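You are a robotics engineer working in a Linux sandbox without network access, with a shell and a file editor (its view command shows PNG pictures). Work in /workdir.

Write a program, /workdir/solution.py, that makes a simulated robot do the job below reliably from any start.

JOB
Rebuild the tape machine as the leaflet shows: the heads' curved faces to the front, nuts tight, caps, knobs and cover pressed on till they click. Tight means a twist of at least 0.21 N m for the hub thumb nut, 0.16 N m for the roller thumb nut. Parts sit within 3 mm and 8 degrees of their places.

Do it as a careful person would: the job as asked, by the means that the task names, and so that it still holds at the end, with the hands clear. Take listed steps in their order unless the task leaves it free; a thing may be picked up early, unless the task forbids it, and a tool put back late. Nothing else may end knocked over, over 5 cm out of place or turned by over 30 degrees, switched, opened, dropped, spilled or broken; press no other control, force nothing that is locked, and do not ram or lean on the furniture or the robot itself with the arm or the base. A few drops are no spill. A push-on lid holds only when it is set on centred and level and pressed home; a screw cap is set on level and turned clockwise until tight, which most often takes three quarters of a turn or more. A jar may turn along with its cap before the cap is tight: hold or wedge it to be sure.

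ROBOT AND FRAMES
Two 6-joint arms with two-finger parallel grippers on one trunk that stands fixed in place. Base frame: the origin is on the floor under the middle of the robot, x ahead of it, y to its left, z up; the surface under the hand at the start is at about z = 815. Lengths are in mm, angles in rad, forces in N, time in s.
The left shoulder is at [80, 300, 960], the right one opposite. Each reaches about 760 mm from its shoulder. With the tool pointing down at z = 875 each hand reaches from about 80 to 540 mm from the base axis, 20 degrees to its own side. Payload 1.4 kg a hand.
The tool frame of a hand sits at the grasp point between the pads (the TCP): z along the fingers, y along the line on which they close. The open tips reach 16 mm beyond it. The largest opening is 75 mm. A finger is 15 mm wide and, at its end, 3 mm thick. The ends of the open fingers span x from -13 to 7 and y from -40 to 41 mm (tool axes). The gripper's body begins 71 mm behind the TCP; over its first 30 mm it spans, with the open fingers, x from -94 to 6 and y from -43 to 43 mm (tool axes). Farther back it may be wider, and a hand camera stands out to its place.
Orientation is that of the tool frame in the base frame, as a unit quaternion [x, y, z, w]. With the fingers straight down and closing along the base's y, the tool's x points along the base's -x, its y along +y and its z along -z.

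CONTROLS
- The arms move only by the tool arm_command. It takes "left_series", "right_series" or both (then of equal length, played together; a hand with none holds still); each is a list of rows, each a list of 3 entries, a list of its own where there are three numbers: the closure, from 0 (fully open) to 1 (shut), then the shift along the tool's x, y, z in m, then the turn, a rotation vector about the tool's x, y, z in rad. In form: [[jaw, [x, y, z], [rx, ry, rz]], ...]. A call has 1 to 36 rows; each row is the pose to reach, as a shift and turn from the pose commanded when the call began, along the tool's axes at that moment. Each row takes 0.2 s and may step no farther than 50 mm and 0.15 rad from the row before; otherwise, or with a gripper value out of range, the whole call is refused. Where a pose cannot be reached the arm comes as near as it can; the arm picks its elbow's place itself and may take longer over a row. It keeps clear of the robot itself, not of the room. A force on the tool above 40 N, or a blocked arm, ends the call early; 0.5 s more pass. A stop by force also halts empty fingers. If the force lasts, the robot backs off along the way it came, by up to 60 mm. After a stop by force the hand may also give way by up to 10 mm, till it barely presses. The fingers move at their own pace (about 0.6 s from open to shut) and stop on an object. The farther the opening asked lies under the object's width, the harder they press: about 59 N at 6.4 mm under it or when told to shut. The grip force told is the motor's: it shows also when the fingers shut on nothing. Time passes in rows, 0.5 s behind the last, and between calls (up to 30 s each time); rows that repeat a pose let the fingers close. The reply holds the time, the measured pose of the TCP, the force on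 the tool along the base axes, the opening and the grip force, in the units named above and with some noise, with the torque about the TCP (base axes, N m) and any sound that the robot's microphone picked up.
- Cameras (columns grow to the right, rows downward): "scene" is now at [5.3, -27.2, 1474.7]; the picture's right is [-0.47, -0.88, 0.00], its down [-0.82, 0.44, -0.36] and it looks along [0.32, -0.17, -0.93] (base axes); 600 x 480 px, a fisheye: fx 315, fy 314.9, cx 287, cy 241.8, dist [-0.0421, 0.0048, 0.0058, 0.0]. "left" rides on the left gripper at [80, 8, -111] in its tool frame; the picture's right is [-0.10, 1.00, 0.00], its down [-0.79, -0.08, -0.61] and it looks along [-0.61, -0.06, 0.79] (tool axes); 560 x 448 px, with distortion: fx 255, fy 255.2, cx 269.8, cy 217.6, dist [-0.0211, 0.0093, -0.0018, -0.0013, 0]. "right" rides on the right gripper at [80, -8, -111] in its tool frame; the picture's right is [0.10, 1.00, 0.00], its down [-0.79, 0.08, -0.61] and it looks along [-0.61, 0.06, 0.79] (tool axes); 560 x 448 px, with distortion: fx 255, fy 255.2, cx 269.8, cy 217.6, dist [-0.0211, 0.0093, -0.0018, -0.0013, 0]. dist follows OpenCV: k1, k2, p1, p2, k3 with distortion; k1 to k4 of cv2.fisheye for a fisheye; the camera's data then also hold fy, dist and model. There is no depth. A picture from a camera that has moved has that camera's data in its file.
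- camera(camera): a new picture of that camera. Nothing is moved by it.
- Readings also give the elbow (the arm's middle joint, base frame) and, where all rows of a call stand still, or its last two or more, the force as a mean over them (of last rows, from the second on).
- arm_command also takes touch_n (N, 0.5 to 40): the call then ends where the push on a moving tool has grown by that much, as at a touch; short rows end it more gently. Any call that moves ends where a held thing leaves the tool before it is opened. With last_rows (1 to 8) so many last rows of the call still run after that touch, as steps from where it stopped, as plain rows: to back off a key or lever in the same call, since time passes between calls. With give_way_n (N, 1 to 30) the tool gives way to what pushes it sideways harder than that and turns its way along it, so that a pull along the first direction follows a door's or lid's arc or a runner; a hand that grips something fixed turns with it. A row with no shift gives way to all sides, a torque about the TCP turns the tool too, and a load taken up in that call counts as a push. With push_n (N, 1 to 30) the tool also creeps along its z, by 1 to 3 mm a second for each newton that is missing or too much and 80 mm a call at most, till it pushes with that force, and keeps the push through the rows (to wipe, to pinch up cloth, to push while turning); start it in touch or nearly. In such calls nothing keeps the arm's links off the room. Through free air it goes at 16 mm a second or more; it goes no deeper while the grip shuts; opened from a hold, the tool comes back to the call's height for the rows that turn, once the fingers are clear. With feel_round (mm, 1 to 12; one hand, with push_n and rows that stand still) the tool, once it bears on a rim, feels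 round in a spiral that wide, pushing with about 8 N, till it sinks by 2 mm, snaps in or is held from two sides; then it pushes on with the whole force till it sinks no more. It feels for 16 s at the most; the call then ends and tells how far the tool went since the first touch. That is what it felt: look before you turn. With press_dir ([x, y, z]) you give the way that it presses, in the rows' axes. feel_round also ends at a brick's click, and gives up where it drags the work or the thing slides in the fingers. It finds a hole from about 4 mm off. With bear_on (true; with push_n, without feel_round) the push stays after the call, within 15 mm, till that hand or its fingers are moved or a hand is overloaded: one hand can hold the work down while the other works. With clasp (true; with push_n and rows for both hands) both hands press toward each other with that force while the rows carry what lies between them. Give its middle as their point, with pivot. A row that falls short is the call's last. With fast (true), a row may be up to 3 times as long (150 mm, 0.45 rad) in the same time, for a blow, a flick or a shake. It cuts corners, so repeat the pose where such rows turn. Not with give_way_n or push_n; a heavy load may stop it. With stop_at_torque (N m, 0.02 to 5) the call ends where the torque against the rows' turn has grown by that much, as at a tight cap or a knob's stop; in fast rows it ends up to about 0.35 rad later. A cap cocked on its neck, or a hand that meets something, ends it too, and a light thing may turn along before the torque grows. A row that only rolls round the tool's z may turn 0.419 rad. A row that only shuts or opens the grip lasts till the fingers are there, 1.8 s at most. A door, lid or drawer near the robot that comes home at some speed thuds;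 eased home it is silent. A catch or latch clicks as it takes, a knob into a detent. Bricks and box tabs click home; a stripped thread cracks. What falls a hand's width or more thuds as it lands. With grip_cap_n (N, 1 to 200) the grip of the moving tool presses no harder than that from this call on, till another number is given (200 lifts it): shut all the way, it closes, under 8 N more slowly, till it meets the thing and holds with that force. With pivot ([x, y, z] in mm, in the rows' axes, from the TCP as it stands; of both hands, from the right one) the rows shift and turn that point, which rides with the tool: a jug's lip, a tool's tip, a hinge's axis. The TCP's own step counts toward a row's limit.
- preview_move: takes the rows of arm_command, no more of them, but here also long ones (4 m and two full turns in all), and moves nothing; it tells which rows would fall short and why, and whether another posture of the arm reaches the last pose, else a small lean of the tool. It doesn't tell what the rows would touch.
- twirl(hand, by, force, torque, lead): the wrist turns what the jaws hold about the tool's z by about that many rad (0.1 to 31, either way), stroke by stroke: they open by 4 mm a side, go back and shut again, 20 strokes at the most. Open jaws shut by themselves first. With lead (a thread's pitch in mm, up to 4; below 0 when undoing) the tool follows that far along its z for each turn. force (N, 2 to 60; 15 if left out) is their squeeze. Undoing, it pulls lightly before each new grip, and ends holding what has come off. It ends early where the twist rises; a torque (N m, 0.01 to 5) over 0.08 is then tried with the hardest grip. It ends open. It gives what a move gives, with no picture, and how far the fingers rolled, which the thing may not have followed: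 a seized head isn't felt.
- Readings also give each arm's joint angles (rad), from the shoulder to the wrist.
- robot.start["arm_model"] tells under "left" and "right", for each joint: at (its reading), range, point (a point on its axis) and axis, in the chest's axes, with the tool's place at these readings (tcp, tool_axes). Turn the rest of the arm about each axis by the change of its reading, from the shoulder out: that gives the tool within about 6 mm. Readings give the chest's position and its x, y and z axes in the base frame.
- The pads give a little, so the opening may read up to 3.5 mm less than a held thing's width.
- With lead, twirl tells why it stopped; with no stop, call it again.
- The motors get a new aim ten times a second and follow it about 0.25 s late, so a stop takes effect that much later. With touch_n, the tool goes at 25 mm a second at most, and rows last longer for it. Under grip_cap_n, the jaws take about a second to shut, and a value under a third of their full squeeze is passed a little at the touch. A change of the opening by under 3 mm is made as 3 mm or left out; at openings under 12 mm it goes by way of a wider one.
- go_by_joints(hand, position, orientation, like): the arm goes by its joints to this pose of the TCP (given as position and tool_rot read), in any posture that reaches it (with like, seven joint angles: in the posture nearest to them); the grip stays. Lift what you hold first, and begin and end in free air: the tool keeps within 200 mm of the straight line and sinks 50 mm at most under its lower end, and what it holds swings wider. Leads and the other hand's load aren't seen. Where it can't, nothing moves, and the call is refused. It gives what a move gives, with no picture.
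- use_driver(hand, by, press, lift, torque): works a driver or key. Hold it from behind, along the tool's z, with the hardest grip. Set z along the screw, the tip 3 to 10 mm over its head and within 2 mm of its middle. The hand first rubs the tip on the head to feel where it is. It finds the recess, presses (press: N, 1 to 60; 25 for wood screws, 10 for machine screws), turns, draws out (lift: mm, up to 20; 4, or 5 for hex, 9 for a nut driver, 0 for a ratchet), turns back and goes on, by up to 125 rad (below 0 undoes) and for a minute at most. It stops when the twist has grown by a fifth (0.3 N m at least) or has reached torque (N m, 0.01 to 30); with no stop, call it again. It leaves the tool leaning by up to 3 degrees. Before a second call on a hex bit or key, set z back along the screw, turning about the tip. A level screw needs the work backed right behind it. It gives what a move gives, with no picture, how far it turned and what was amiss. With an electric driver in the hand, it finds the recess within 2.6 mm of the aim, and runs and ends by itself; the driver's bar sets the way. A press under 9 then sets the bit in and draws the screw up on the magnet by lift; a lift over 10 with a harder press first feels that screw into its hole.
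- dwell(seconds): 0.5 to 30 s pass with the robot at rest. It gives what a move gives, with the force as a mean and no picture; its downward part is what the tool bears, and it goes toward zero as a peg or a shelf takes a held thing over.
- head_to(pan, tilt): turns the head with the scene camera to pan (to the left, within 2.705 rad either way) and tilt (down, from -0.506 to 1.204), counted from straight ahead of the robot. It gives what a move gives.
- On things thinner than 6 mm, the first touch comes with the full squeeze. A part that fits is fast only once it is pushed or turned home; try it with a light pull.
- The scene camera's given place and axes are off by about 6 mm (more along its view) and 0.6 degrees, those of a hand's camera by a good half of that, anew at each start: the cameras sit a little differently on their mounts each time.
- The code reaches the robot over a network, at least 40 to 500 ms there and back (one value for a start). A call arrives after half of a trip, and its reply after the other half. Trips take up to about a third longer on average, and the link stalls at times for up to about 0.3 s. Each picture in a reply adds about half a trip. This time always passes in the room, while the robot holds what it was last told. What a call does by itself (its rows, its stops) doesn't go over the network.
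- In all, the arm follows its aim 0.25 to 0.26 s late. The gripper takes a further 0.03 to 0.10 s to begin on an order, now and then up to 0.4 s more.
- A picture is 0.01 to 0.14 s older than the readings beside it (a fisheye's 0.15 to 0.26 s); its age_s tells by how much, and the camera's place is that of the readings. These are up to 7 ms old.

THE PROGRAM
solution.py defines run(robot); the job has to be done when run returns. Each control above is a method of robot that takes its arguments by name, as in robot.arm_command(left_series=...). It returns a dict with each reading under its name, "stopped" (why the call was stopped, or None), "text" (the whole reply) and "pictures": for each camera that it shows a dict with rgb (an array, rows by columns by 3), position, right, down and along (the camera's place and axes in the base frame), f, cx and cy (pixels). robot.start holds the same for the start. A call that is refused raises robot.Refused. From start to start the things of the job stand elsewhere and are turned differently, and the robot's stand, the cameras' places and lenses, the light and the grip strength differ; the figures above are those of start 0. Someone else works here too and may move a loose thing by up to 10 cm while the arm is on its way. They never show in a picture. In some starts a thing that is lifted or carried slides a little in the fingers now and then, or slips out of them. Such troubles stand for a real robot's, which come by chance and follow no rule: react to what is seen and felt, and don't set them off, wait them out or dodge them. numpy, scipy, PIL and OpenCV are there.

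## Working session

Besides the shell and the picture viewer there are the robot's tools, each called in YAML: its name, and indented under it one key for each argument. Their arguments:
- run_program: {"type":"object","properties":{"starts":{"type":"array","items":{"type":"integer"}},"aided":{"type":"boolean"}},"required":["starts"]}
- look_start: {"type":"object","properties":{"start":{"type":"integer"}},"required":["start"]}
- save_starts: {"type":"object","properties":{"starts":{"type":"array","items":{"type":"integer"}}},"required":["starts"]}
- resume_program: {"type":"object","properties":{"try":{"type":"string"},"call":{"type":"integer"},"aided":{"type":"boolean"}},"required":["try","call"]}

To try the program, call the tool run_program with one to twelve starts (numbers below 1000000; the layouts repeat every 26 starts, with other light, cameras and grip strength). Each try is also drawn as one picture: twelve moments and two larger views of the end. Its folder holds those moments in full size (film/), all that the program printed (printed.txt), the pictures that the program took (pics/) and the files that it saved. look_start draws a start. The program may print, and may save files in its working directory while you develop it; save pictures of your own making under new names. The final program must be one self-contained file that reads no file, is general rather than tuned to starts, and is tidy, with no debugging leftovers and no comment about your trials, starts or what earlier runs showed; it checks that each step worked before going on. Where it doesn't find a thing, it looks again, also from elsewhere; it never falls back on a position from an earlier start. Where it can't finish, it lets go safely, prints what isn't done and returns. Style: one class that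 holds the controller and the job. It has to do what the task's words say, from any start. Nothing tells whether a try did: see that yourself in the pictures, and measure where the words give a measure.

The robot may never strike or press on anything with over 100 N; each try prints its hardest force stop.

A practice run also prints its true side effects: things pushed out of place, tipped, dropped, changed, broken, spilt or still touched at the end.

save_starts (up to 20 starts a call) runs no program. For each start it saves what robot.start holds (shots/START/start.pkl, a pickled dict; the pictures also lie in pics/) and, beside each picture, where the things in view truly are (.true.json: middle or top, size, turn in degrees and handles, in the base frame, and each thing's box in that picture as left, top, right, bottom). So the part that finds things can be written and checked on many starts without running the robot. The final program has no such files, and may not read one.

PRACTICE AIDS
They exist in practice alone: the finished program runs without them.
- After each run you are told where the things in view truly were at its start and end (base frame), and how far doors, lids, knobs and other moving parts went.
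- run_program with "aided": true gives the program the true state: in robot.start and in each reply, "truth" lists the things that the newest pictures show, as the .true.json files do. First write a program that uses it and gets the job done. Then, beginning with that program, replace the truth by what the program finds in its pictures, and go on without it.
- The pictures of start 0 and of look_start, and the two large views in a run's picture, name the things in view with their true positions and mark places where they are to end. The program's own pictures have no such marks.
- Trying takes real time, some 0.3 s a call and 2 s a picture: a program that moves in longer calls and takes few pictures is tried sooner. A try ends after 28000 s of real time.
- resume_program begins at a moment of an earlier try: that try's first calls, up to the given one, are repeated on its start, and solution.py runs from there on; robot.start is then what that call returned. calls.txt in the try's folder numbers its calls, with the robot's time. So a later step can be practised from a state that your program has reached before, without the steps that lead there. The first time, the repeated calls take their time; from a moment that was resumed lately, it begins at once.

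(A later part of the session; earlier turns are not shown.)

View /workdir/dev/m.png

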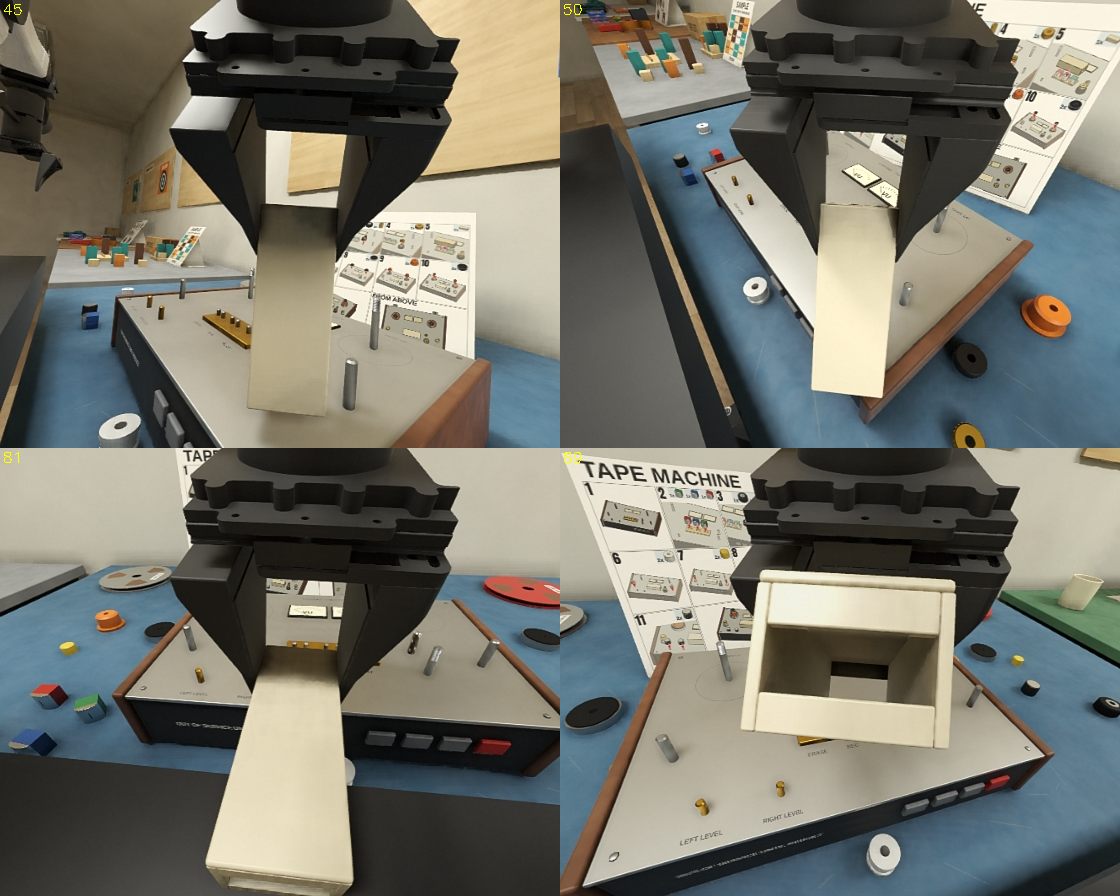

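```bash
cd /workdir; ls; ls dev | head -150; wc -l dev/src/*; ls runs | tail -30
```

```text
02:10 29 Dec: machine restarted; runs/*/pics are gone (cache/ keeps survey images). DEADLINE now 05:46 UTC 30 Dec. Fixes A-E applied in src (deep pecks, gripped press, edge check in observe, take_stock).
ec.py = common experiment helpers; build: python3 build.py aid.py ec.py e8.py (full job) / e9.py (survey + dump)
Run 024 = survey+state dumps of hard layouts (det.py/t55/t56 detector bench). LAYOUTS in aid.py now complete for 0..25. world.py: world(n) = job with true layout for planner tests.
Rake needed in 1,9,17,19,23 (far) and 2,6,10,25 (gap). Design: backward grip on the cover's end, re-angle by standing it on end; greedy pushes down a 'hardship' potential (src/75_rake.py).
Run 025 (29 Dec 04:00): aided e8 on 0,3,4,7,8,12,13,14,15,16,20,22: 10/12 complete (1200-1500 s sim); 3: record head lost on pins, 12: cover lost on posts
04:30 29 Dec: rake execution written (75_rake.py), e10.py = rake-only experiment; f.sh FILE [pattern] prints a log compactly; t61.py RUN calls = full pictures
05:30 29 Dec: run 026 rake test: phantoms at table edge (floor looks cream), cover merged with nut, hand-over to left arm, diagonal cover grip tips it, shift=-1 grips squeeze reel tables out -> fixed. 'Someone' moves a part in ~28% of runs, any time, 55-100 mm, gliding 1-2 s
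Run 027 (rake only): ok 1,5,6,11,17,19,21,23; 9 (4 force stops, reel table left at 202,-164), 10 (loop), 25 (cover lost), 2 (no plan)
dev
pics
runs
shots
solution.py
start0
a.txt
aid.py
aid_old.py
b.txt
build.py
c.py
cache
cam.py
det.py
det0.pkl
det1.pkl
det_newa.pkl
det_newb.pkl
det_olda.pkl
det_oldb.pkl
e1.py
e10.py
e2.py
e3.py
e4.py
e5.py
e6.py
e7.py
e8.py
e9.py
ec.py
ed.py
f.sh
fake.py
fk
harness.py
kin.py
layouts.pkl
lib.py
m.png
m1.png
mont.py
o.sh
ov.py
p.py
pecks.pkl
show.py
simplan.py
src
src_023
src_024
src_025
src_026
src_v1
t1.py
t10.py
t11.py
t12.py
t13.py
t14.py
t15.py
t16.py
t17.py
t18.py
t19.py
t2.py
t20.py
t21.py
t22.py
t23.py
t24.py
t25.py
t26.py
t27.py
t28.py
t3.py
t30.py
t31.py
t32.py
t33.py
t34.py
t35.py
t36.py
t37.py
t38.py
t39.py
t4.py
t40.py
t41.py
t42.py
t43.py
t44.py
t45.py
t46.py
t47.py
t48.py
t49.py
t5.py
t50.py
t51.py
t52.py
t53.py
t54.py
t55.py
t56.py
t57.py
t58.py
t59.py
t6.py
t60.py
t61.py
t62.py
t63.py
t7.py
t70.py
t71.py
t72.py
t73.py
t74.py
t75.py
t76.py
t8.py
t9.py
tones.pkl
track.py
truth.py
views.py
world.py
   138 dev/src/10_head.py
   158 dev/src/20_geom.py
   171 dev/src/30_cam.py
   256 dev/src/40_models.py
   228 dev/src/45_find.py
   280 dev/src/50_class.py
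   158 dev/src/55_see.py
   208 dev/src/60_plan.py
   385 dev/src/70_act.py
   203 dev/src/75_rake.py
   124 dev/src/80_job.py
  2309 total
025_start13
025_start14
025_start15
025_start16
025_start20
025_start22
025_start3
025_start4
025_start7
025_start8
026_start1
026_start10
026_start17
026_start19
026_start23
026_start25
026_start6
026_start9
027_start1
027_start10
027_start11
027_start17
027_start19
027_start2
027_start21
027_start23
027_start25
027_start5
027_start6
027_start9
```

```bash
cd /workdir/dev; cat src/10_head.py src/20_geom.py
```

```text
"""Rebuild the tape machine as its leaflet shows.

Everything is worked out in the deck's frame: origin in the middle of the top panel, x to the back, y to the left,
z up, lengths in mm.  The cameras find their own poses from the deck's edges; those poses calibrate the arms, and the
same pictures tell where a part stands or how it sits in the fingers.
"""
from contextlib import suppress

import cv2
import numpy as np
from scipy.ndimage import gaussian_filter, gaussian_filter1d
from scipy.spatial import cKDTree
from scipy.spatial.transform import Rotation


class Record:
    """A bundle of named values."""

    def __init__(self, **values):
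        vars(self).update(values)


HANDS = ("left", "right")
UP = np.array([0.0, 0.0, 1.0])

# The machine.
PANEL_HEIGHT = 815.0
TABLE = -75.0
DECK_HALF = np.array([125.0, 200.0])
DECK_CORNERS = np.array([(x, y, 0.0) for x in (-125, 0, 125) for y in (-200, 0, 200)])
SPINDLES, GUIDES, SHAFTS = ((55, 115), (55, -115)), ((-45, 155), (-45, -155)), ((-98, 125), (-98, 70))
CAPSTAN, PINCH_POST = (-28, -88), (-66, -94)
POSTS = [  # places, radius, height
    (SPINDLES, 4, 52), (GUIDES, 4, 30), (SHAFTS, 3, 15), ([CAPSTAN], 4, 26), ([PINCH_POST], 4, 32),
    ([(-40, y) for y in (-40, -28, -6, 6, 28, 40)], 2.5, 13)]


def round_kind(name, paints, fit, *outline, grip=None, floor=0.0, torque=0.0, pitch=0.0):
    """A turned part.  Its outline runs from foot to top, as (radius, height, 1 where a crease shows)."""
    radius, height = np.max(outline, 0)[:2]
    profile = np.array([(0, 0, 0), *outline, (outline[-1][0], height - 3, 0) if outline[-1][0] < 5 else (0, height, 0)], float)
    return Record(name=name, paints=paints, fit=fit, profile=profile, box=None, radius=float(radius), height=float(height),
                  grip=grip or 2.0 * radius, floor=floor, torque=torque, pitch=pitch)


def box_kind(name, paints, fit, deep, wide, height):
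    return Record(name=name, paints=paints, fit=fit, box=(deep, wide), radius=np.hypot(deep, wide), height=height, floor=0.0)


# Its parts.  A head has its curved face toward its own -x.
KINDS = {kind.name: kind for kind in (
    box_kind("erase head", ("red", "red shade", "steel"), "loose", 11.5, 12, 23),
    box_kind("record head", ("blue", "blue shade", "steel"), "loose", 11.5, 12, 23),
    box_kind("playback head", ("green", "green shade", "steel"), "loose", 11.5, 12, 23),
    box_kind("head cover", ("cream", "cream shade", "cream"), "click", 20.5, 53.5, 34),
    round_kind("pinch roller", ("black", "black shade", "steel"), "loose",
               (16, 0, 0), (18, 2, 0), (18, 18, 0), (16, 20, 0), (9.3, 20, 1), (4.2, 20, 1)),
    round_kind("capstan sleeve", ("brass", "brass shade"), "loose",
               (7.6, 0, 0), (8, 0.4, 0), (8, 23.6, 0), (7.6, 24, 0), (4.05, 24, 1)),
    round_kind("roller thumb nut", ("brass", "brass shade"), "screw",
               (8, 0, 0), (8, 4.5, 0), (12.6, 4.5, 0), (13, 4.9, 0), (13, 14.8, 0), (11.8, 16, 0), (4.05, 16, 1),
               floor=3.5, torque=0.16, pitch=1.4),
    round_kind("guide roller", ("white", "white shade"), "loose",
               (14, 0, 0), (14, 4, 1), (12.35, 5.5, 0), (12.35, 14.5, 0), (14, 16, 0), (14, 20, 1), (4.1, 20, 1)),
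    round_kind("roller cap", ("yellow", "yellow shade"), "click", (9.7, 0, 0), (10, 0.3, 0), (10, 12.5, 0), (8.8, 14, 0)),
    round_kind("reel table", ("black", "steel shade"), "loose",
               (27, 0, 0), (28, 1, 0), (28, 12.3, 0), (25.8, 12.3, 1), (25.8, 14, 0)),
    round_kind("hub adaptor", ("orange", "orange shade"), "loose",
               (24, 0, 0), (24, 3.5, 1), (19, 3.5, 1), (19, 22.6, 1), (16, 26, 1), (4.05, 26, 1), grip=38.0, floor=4.0),
    round_kind("hub thumb nut", ("black", "black shade"), "screw",
               (9, 0, 0), (9, 4.6, 0), (15.5, 4.6, 0), (16, 5.1, 0), (16, 14.5, 0), (14.5, 16, 0), (4.1, 16, 1),
               floor=3.5, torque=0.21, pitch=1.2),
    round_kind("level knob", ("steel", "black shade"), "click", (11.5, 0, 0), (12, 0.5, 0), (12, 17.5, 0), (10.55, 20, 1)))}
PAINTS = {  # brightness, redness and greenness against the table's, and the spread of each
    "black": (-0.9, 0.48, -0.04, 0.35, 0.12, 0.04), "black shade": (-1.25, 0.15, -0.03, 0.45, 0.2, 0.04),
    "blue": (0, -0.25, -0.07, 0.2, 0.15, 0.04), "blue shade": (-0.9, -0.5, -0.05, 0.3, 0.2, 0.04),
    "brass": (-0.16, 1.3, 0.12, 0.3, 0.4, 0.1), "brass shade": (-0.75, 0.8, 0.14, 0.3, 0.45, 0.1),
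    "cream": (0.6, 0.57, -0.02, 0.15, 0.08, 0.03), "cream shade": (0.03, 0.57, -0.01, 0.3, 0.12, 0.03),
    "green": (-0.1, 0.33, 0.36, 0.2, 0.12, 0.12), "green shade": (-0.9, 0, 0.3, 0.3, 0.2, 0.12),
    "orange": (0.04, 1.55, 0.04, 0.2, 0.35, 0.06), "orange shade": (-0.5, 1.9, 0.03, 0.3, 0.4, 0.08),
    "red": (-0.13, 1.3, -0.41, 0.2, 0.3, 0.12), "red shade": (-0.85, 1.05, -0.48, 0.3, 0.35, 0.15),
    "steel": (0.2, 0.49, -0.04, 0.28, 0.12, 0.03), "steel shade": (-0.45, 0.15, -0.03, 0.35, 0.2, 0.03),
    "white": (0.58, 0.43, -0.05, 0.15, 0.08, 0.03), "white shade": (0.2, 0.43, -0.05, 0.3, 0.1, 0.03),
    "yellow": (0.25, 1.2, 0.23, 0.15, 0.35, 0.08), "yellow shade": (-0.15, 1.25, 0.26, 0.25, 0.4, 0.1)}
HEAD_HUES = {"erase head": (0, 0.15, -1), "record head": (0, -0.6, 0), "playback head": (0, 0, 1)}
BARE_TABLE, ANY_PAINT = (-0.05, 0, 0, 0.2, 0.05, 0.02), (-0.2, 0.5, 0, 0.7, 0.6, 0.15)
SHADOWS = [(-0.5, 0.03, 0, 0.25, 0.06, 0.02), (-1.2, 0.23, 0, 0.25, 0.06, 0.03)]
CASE_PAINTS = [(-0.5, 0.7, -0.1, 0.45, 0.28, 0.03), (-0.8, 0.42, -0.03, 0.35, 0.14, 0.03), (0.3, 0.6, -0.03, 0.13, 0.07, 0.02)]
LEAFLET_STEPS = [  # what goes where, and at which height its foot comes to rest
    ("erase head", [(-43, 34)], 4), ("record head", [(-43, 0)], 4), ("playback head", [(-43, -34)], 4),
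    ("pinch roller", [PINCH_POST], 0), ("capstan sleeve", [CAPSTAN], 0), ("roller thumb nut", [PINCH_POST], 20),
    ("head cover", [(-40, 0)], 0), ("guide roller", GUIDES, 0), ("roller cap", GUIDES, 21), ("reel table", SPINDLES, 0),
    ("hub adaptor", SPINDLES, 14), ("hub thumb nut", SPINDLES, 40), ("level knob", SHAFTS, 2)]
COUNTS = {name: len(places) for name, places, _ in LEAFLET_STEPS}
SEATS = {name: [(*place, height) for place in places] for name, places, height in LEAFLET_STEPS}
COVER = KINDS["head cover"]

# The arms.
FULL_OPENING = 75.0
BODY = [[0, 0, 0, 155, 426, 0, 800, 855], [66, 300, 0, 0, 0, 49, 855, 1010], [66, -300, 0, 0, 0, 49, 855, 1010]]
BODY_GUARDS = np.array([(84, 0, -123, 23), (-50, 0, -140, 39)] + [   # balls on the hand that the robot keeps off its body
    (x, side * y, z, radius) for side in (1, -1) for x, y, z, radius in ((-3, 37, 0, 23), (-5, 49, -54, 26), (-83, 49, -61, 25))])
CAMERA_MOUNTS = {"left": (80.2, 8.2, -110.2, -0.4958, -0.5474, 1.6025),
                 "right": (80.2, -8.2, -110.2, -0.5332, -0.4838, 1.4165)}
ARM_ERRORS = np.r_[[12.0] * 3, [0.03] * 3,               # shoulder's place and turn
                   [0.03] * 6,                           # joint zeros
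                   [0.006] * 4,                          # sag under the arm's weight
                   [2.5] * 3, [0.005] * 3,               # camera on its mount
                   [0.7] * 3]                            # link lengths
HEADINGS = np.arange(-24, 24) * np.pi / 24
PITCHES = np.arange(-6, 11) / 10
STYLES = sorted((  # ways to grip: leaning sideways, off the middle, high up, with little room round the part, coming in aslant
    Record(lean=lean, shift=shift, shallow=shallow, spare=spare, slant=slant,
           cost=12 * abs(lean) + 3.5 * abs(shift) ** 1.5 + 3 * shallow + (spare < 10) + 0.5 * slant)
    for lean in (0, 0.1, -0.1, 0.2, -0.2, 0.3, -0.3, 0.42, -0.42) for shift in (0, 0.5, -0.5, 1, -1) for shallow in (False, True)
    for spare, slant in ((14, 0), (7, 0), (7, 0.8))), key=lambda style: style.cost)
STRAIGHTEST_ELBOW = 0.25
JOINT_STIFFNESS = np.array([80.0, 80.0, 80.0, 10.0, 10.0, 10.0])   # N m per rad
DITHER = np.array([0.005, 0.009, -0.011, 0.008, 0.006, 0.006])
CLIMB_STEPS = np.array([(7 * np.cos(slope) * np.cos(way), 7 * np.cos(slope) * np.sin(way), 7 * np.sin(slope), *turn)
                        for turn in [(0, 0, 0), *np.eye(3) * 0.04, *np.eye(3) * -0.04]
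                        for slope, count in ((np.pi / 2, 1), (0.9, 8), (0.05, 8)) for way in np.arange(count) * np.pi / 4])
SEARCH_SPOTS = np.stack(np.meshgrid(*[np.linspace(-8, 8, 65)] * 2, indexing="ij"), -1)
NEIGHBOURS = np.array([(x, y, 0.0) for x in (0, -1, 1) for y in (0, -1, 1)])
SIZE_DOUBT = 0.008
LEAST_GAP = 1.5
SPOOL_RADIUS = 89.0
SUNK_IN = 2.4
PECK_DEPTH = 14.0
ARC_STEP = 0.05
RELAY_COST = 6.0
HANDY_COST = 8.0
RAKE_PITCHES = (-0.62, -1.05, -1.45)   # of the fingers against the lying cover; it is picked up with the first
RAKE_WIDTH = 2 * COVER.box[0]
RAKE_GAP, RAKE_LEAD = 4.0, 5.0         # under the rake, and between it and the part as it is let down
PAD = np.array([-2.0, 0.0, 7.0])       # the point of the tool that a held part turns about
JOINT_PLAY = np.array([0.0012, 0.0008, 0.0008, 0.0015, 0.0015, 0.002])


# ---------------------------------------------------------------------------------------------------------- geometry

def unit(v):
    return v / (np.linalg.norm(v, axis=-1, keepdims=True) + 1e-12)


def wrap(angle):
    return (angle + np.pi) % (2 * np.pi) - np.pi


def vectors(*coordinates):
    return np.stack(np.broadcast_arrays(*coordinates), -1).astype(float)


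def about(axis, angle):
    """Rotation matrices about the x (0), y (1) or z (2) axis."""
    angle = np.asarray(angle, float)
    matrix = np.zeros(angle.shape + (3, 3))
    i, j = (axis + 1) % 3, (axis + 2) % 3
    matrix[..., axis, axis] = 1
    matrix[..., i, i] = matrix[..., j, j] = np.cos(angle)
    matrix[..., j, i], matrix[..., i, j] = np.sin(angle), -np.sin(angle)
    return matrix


def pose(place=(0, 0, 0), axes=np.eye(3)):
    place, axes = np.asarray(place, float), np.asarray(axes, float)
    matrix = np.zeros(np.broadcast_shapes(place.shape[:-1], axes.shape[:-2]) + (4, 4))
    matrix[..., :3, :3], matrix[..., :3, 3], matrix[..., 3, 3] = axes, place, 1
    return matrix


def inverse(frame):
    axes = np.swapaxes(frame[..., :3, :3], -1, -2)
    return pose(-(axes @ frame[..., :3, 3:])[..., 0], axes)


def carried(frame, points):
    """Points given in a frame, in the coordinates that the frame itself is given in."""
    return points @ np.swapaxes(frame[..., :3, :3], -1, -2) + frame[..., None, :3, 3]


def raised(frame, height):
    return pose(np.multiply.outer(height, UP)) @ frame


def from_twist(twist):
    twist = np.asarray(twist, float)
    axes = Rotation.from_rotvec(twist[..., 3:].reshape(-1, 3)).as_matrix()
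    return pose(twist[..., :3], axes.reshape(twist.shape[:-1] + (3, 3)))


def to_twist(frame):
    turn = Rotation.from_matrix(frame[..., :3, :3].reshape(-1, 3, 3)).as_rotvec() if frame.size else np.zeros(0)
    return np.concatenate([frame[..., :3, 3], turn.reshape(frame.shape[:-2] + (3,))], -1)


def between(first, last, shares):
    """Poses on the straight way from one pose to another."""
    return first @ from_twist(np.multiply.outer(shares, to_twist(inverse(first) @ last)))


def tool_axes(heading, pitch):
    """Fingers down, then tipped by pitch toward heading; they close on a level line."""
    return about(2, heading) @ about(1, np.pi - np.asarray(pitch))


def heading_of(frame):
    return np.arctan2(frame[..., 1, 0], frame[..., 0, 0])


def pitch_of(hold):
    return np.arctan2(-hold[2, 0], -hold[2, 2])


def circle(count):
    angle = np.arange(count) * 2 * np.pi / count
    return vectors(np.cos(angle), np.sin(angle), 0)


# -------------------------------------------------------------------------------------------------------- kinematics
# An arm's angles are: swing, shoulder, elbow, wrist pitch, wrist yaw, roll.

def arm_frames(arm, angles, stretch=np.zeros(3)):
    """The tool's pose, and the places of shoulder, elbow and the two wrist joints, in the base frame."""
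    swing = about(2, angles[..., 0])
    slopes = np.cumsum(angles[..., 1:4], -1)
    joints = [arm.foot + swing[..., 0] * arm.shoulder]
    for i, sense in enumerate((1, 1, -1)):
        link = swing @ about(1, slopes[..., i])
        joints.append(joints[-1] + link[..., 2] * sense * (arm.links[i] + stretch[..., i, None]))
    axes = link @ about(0, angles[..., 4]) @ about(2, angles[..., 5]) @ about(1, np.pi)
    return pose(joints[-1] + axes @ arm.hand_offset, axes), np.stack(joints, -2)


def arm_angles(arm, tool):
    """The angles that bring the tool to a pose, or as near as the stretched arm gets."""
    wrist = tool[..., :3, 3] - tool[..., :3, :3] @ arm.hand_offset - arm.foot
    swing = np.arctan2(wrist[..., 1], wrist[..., 0])
    axes = about(2, -swing) @ tool[..., :3, :3] @ about(1, np.pi)
    slope = np.arctan2(axes[..., 0, 2], axes[..., 2, 2])
    upper, fore, last = arm.links
    out = np.hypot(wrist[..., 0], wrist[..., 1]) - arm.shoulder + last * np.sin(slope)
    high = wrist[..., 2] + last * np.cos(slope)
    elbow = np.arccos(np.clip((out ** 2 + high ** 2 - upper ** 2 - fore ** 2) / (2 * upper * fore), -1, 1))
    shoulder = np.arctan2(out, high) - np.arctan2(fore * np.sin(elbow), upper + fore * np.cos(elbow))
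    return np.stack([swing, shoulder, elbow, slope - shoulder - elbow, -np.arcsin(np.clip(axes[..., 1, 2], -1, 1)),
                     np.arctan2(axes[..., 1, 0], axes[..., 1, 1])], -1)


def angle_errors(angles, errors):
    """How far the joints truly stand from their readings: zero offsets, and sag by the levers of the arm's weight."""
    upper, fore, wrist = np.moveaxis(np.sin(np.cumsum(angles[..., 1:4], -1)), -1, 0)
    at_wrist = -2.0 * wrist
    at_elbow = at_wrist + 4.5 * fore
    at_yaw = -np.sin(angles[..., 4]) * np.sqrt(1 - wrist ** 2)
    return errors[..., 6:12] + vectors(0, errors[..., 12] * 0.4 * (at_elbow + 8 * upper - 8),
                                       errors[..., 13] * 0.6 * (at_elbow - 4), errors[..., 14] * at_wrist,
                                       errors[..., 15] * at_yaw, 0)


def arm_base(arm, errors):
    return arm.base @ pose(arm.foot) @ from_twist(errors[..., :6]) @ pose(-arm.foot)


def true_tool(arm, angles, errors=None):
    """The tool's pose in the deck's frame when the joints read these angles."""
    errors = arm.errors if errors is None else errors
    return arm_base(arm, errors) @ arm_frames(arm, angles + angle_errors(angles, errors), errors[..., 22:25])[0]


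def true_mount(arm, errors):
    return pose(errors[..., :3]) @ arm.mount @ from_twist(errors * (0, 0, 0, 1, 1, 1))


def angles_for(arm, tool):
    """The joint readings at which the tool truly has this pose."""
    model = Record(**{**vars(arm), "links": arm.links + arm.errors[22:25]})
    true = arm_angles(model, inverse(arm_base(arm, arm.errors)) @ tool)
    return true - angle_errors(true - angle_errors(true, arm.errors), arm.errors)


def joint_room(arm, angles):
    """How far the nearest joint is from the end of its range.  A stretched elbow counts by the reach that it has left."""
    return np.minimum(np.minimum(angles - arm.limits[0], arm.limits[1] - angles).min(-1),
                      0.8 * (angles[..., 2] ** 2 - STRAIGHTEST_ELBOW ** 2))


def within_reach(arm, angles):
    bent = np.maximum(STRAIGHTEST_ELBOW - angles[..., 2:3], 0)
    return np.clip(angles + bent * (0, -0.49, 1, -0.51, 0, 0), *arm.limits)


def body_room(arm, angles):
    """How far the hand is from where the robot would hold it off its own body."""
    guards = carried(arm_frames(arm, angles)[0], BODY_GUARDS[:, :3])
    return (distances(guards, BODY, 70) - BODY_GUARDS[:, 3]).min(-1)
```

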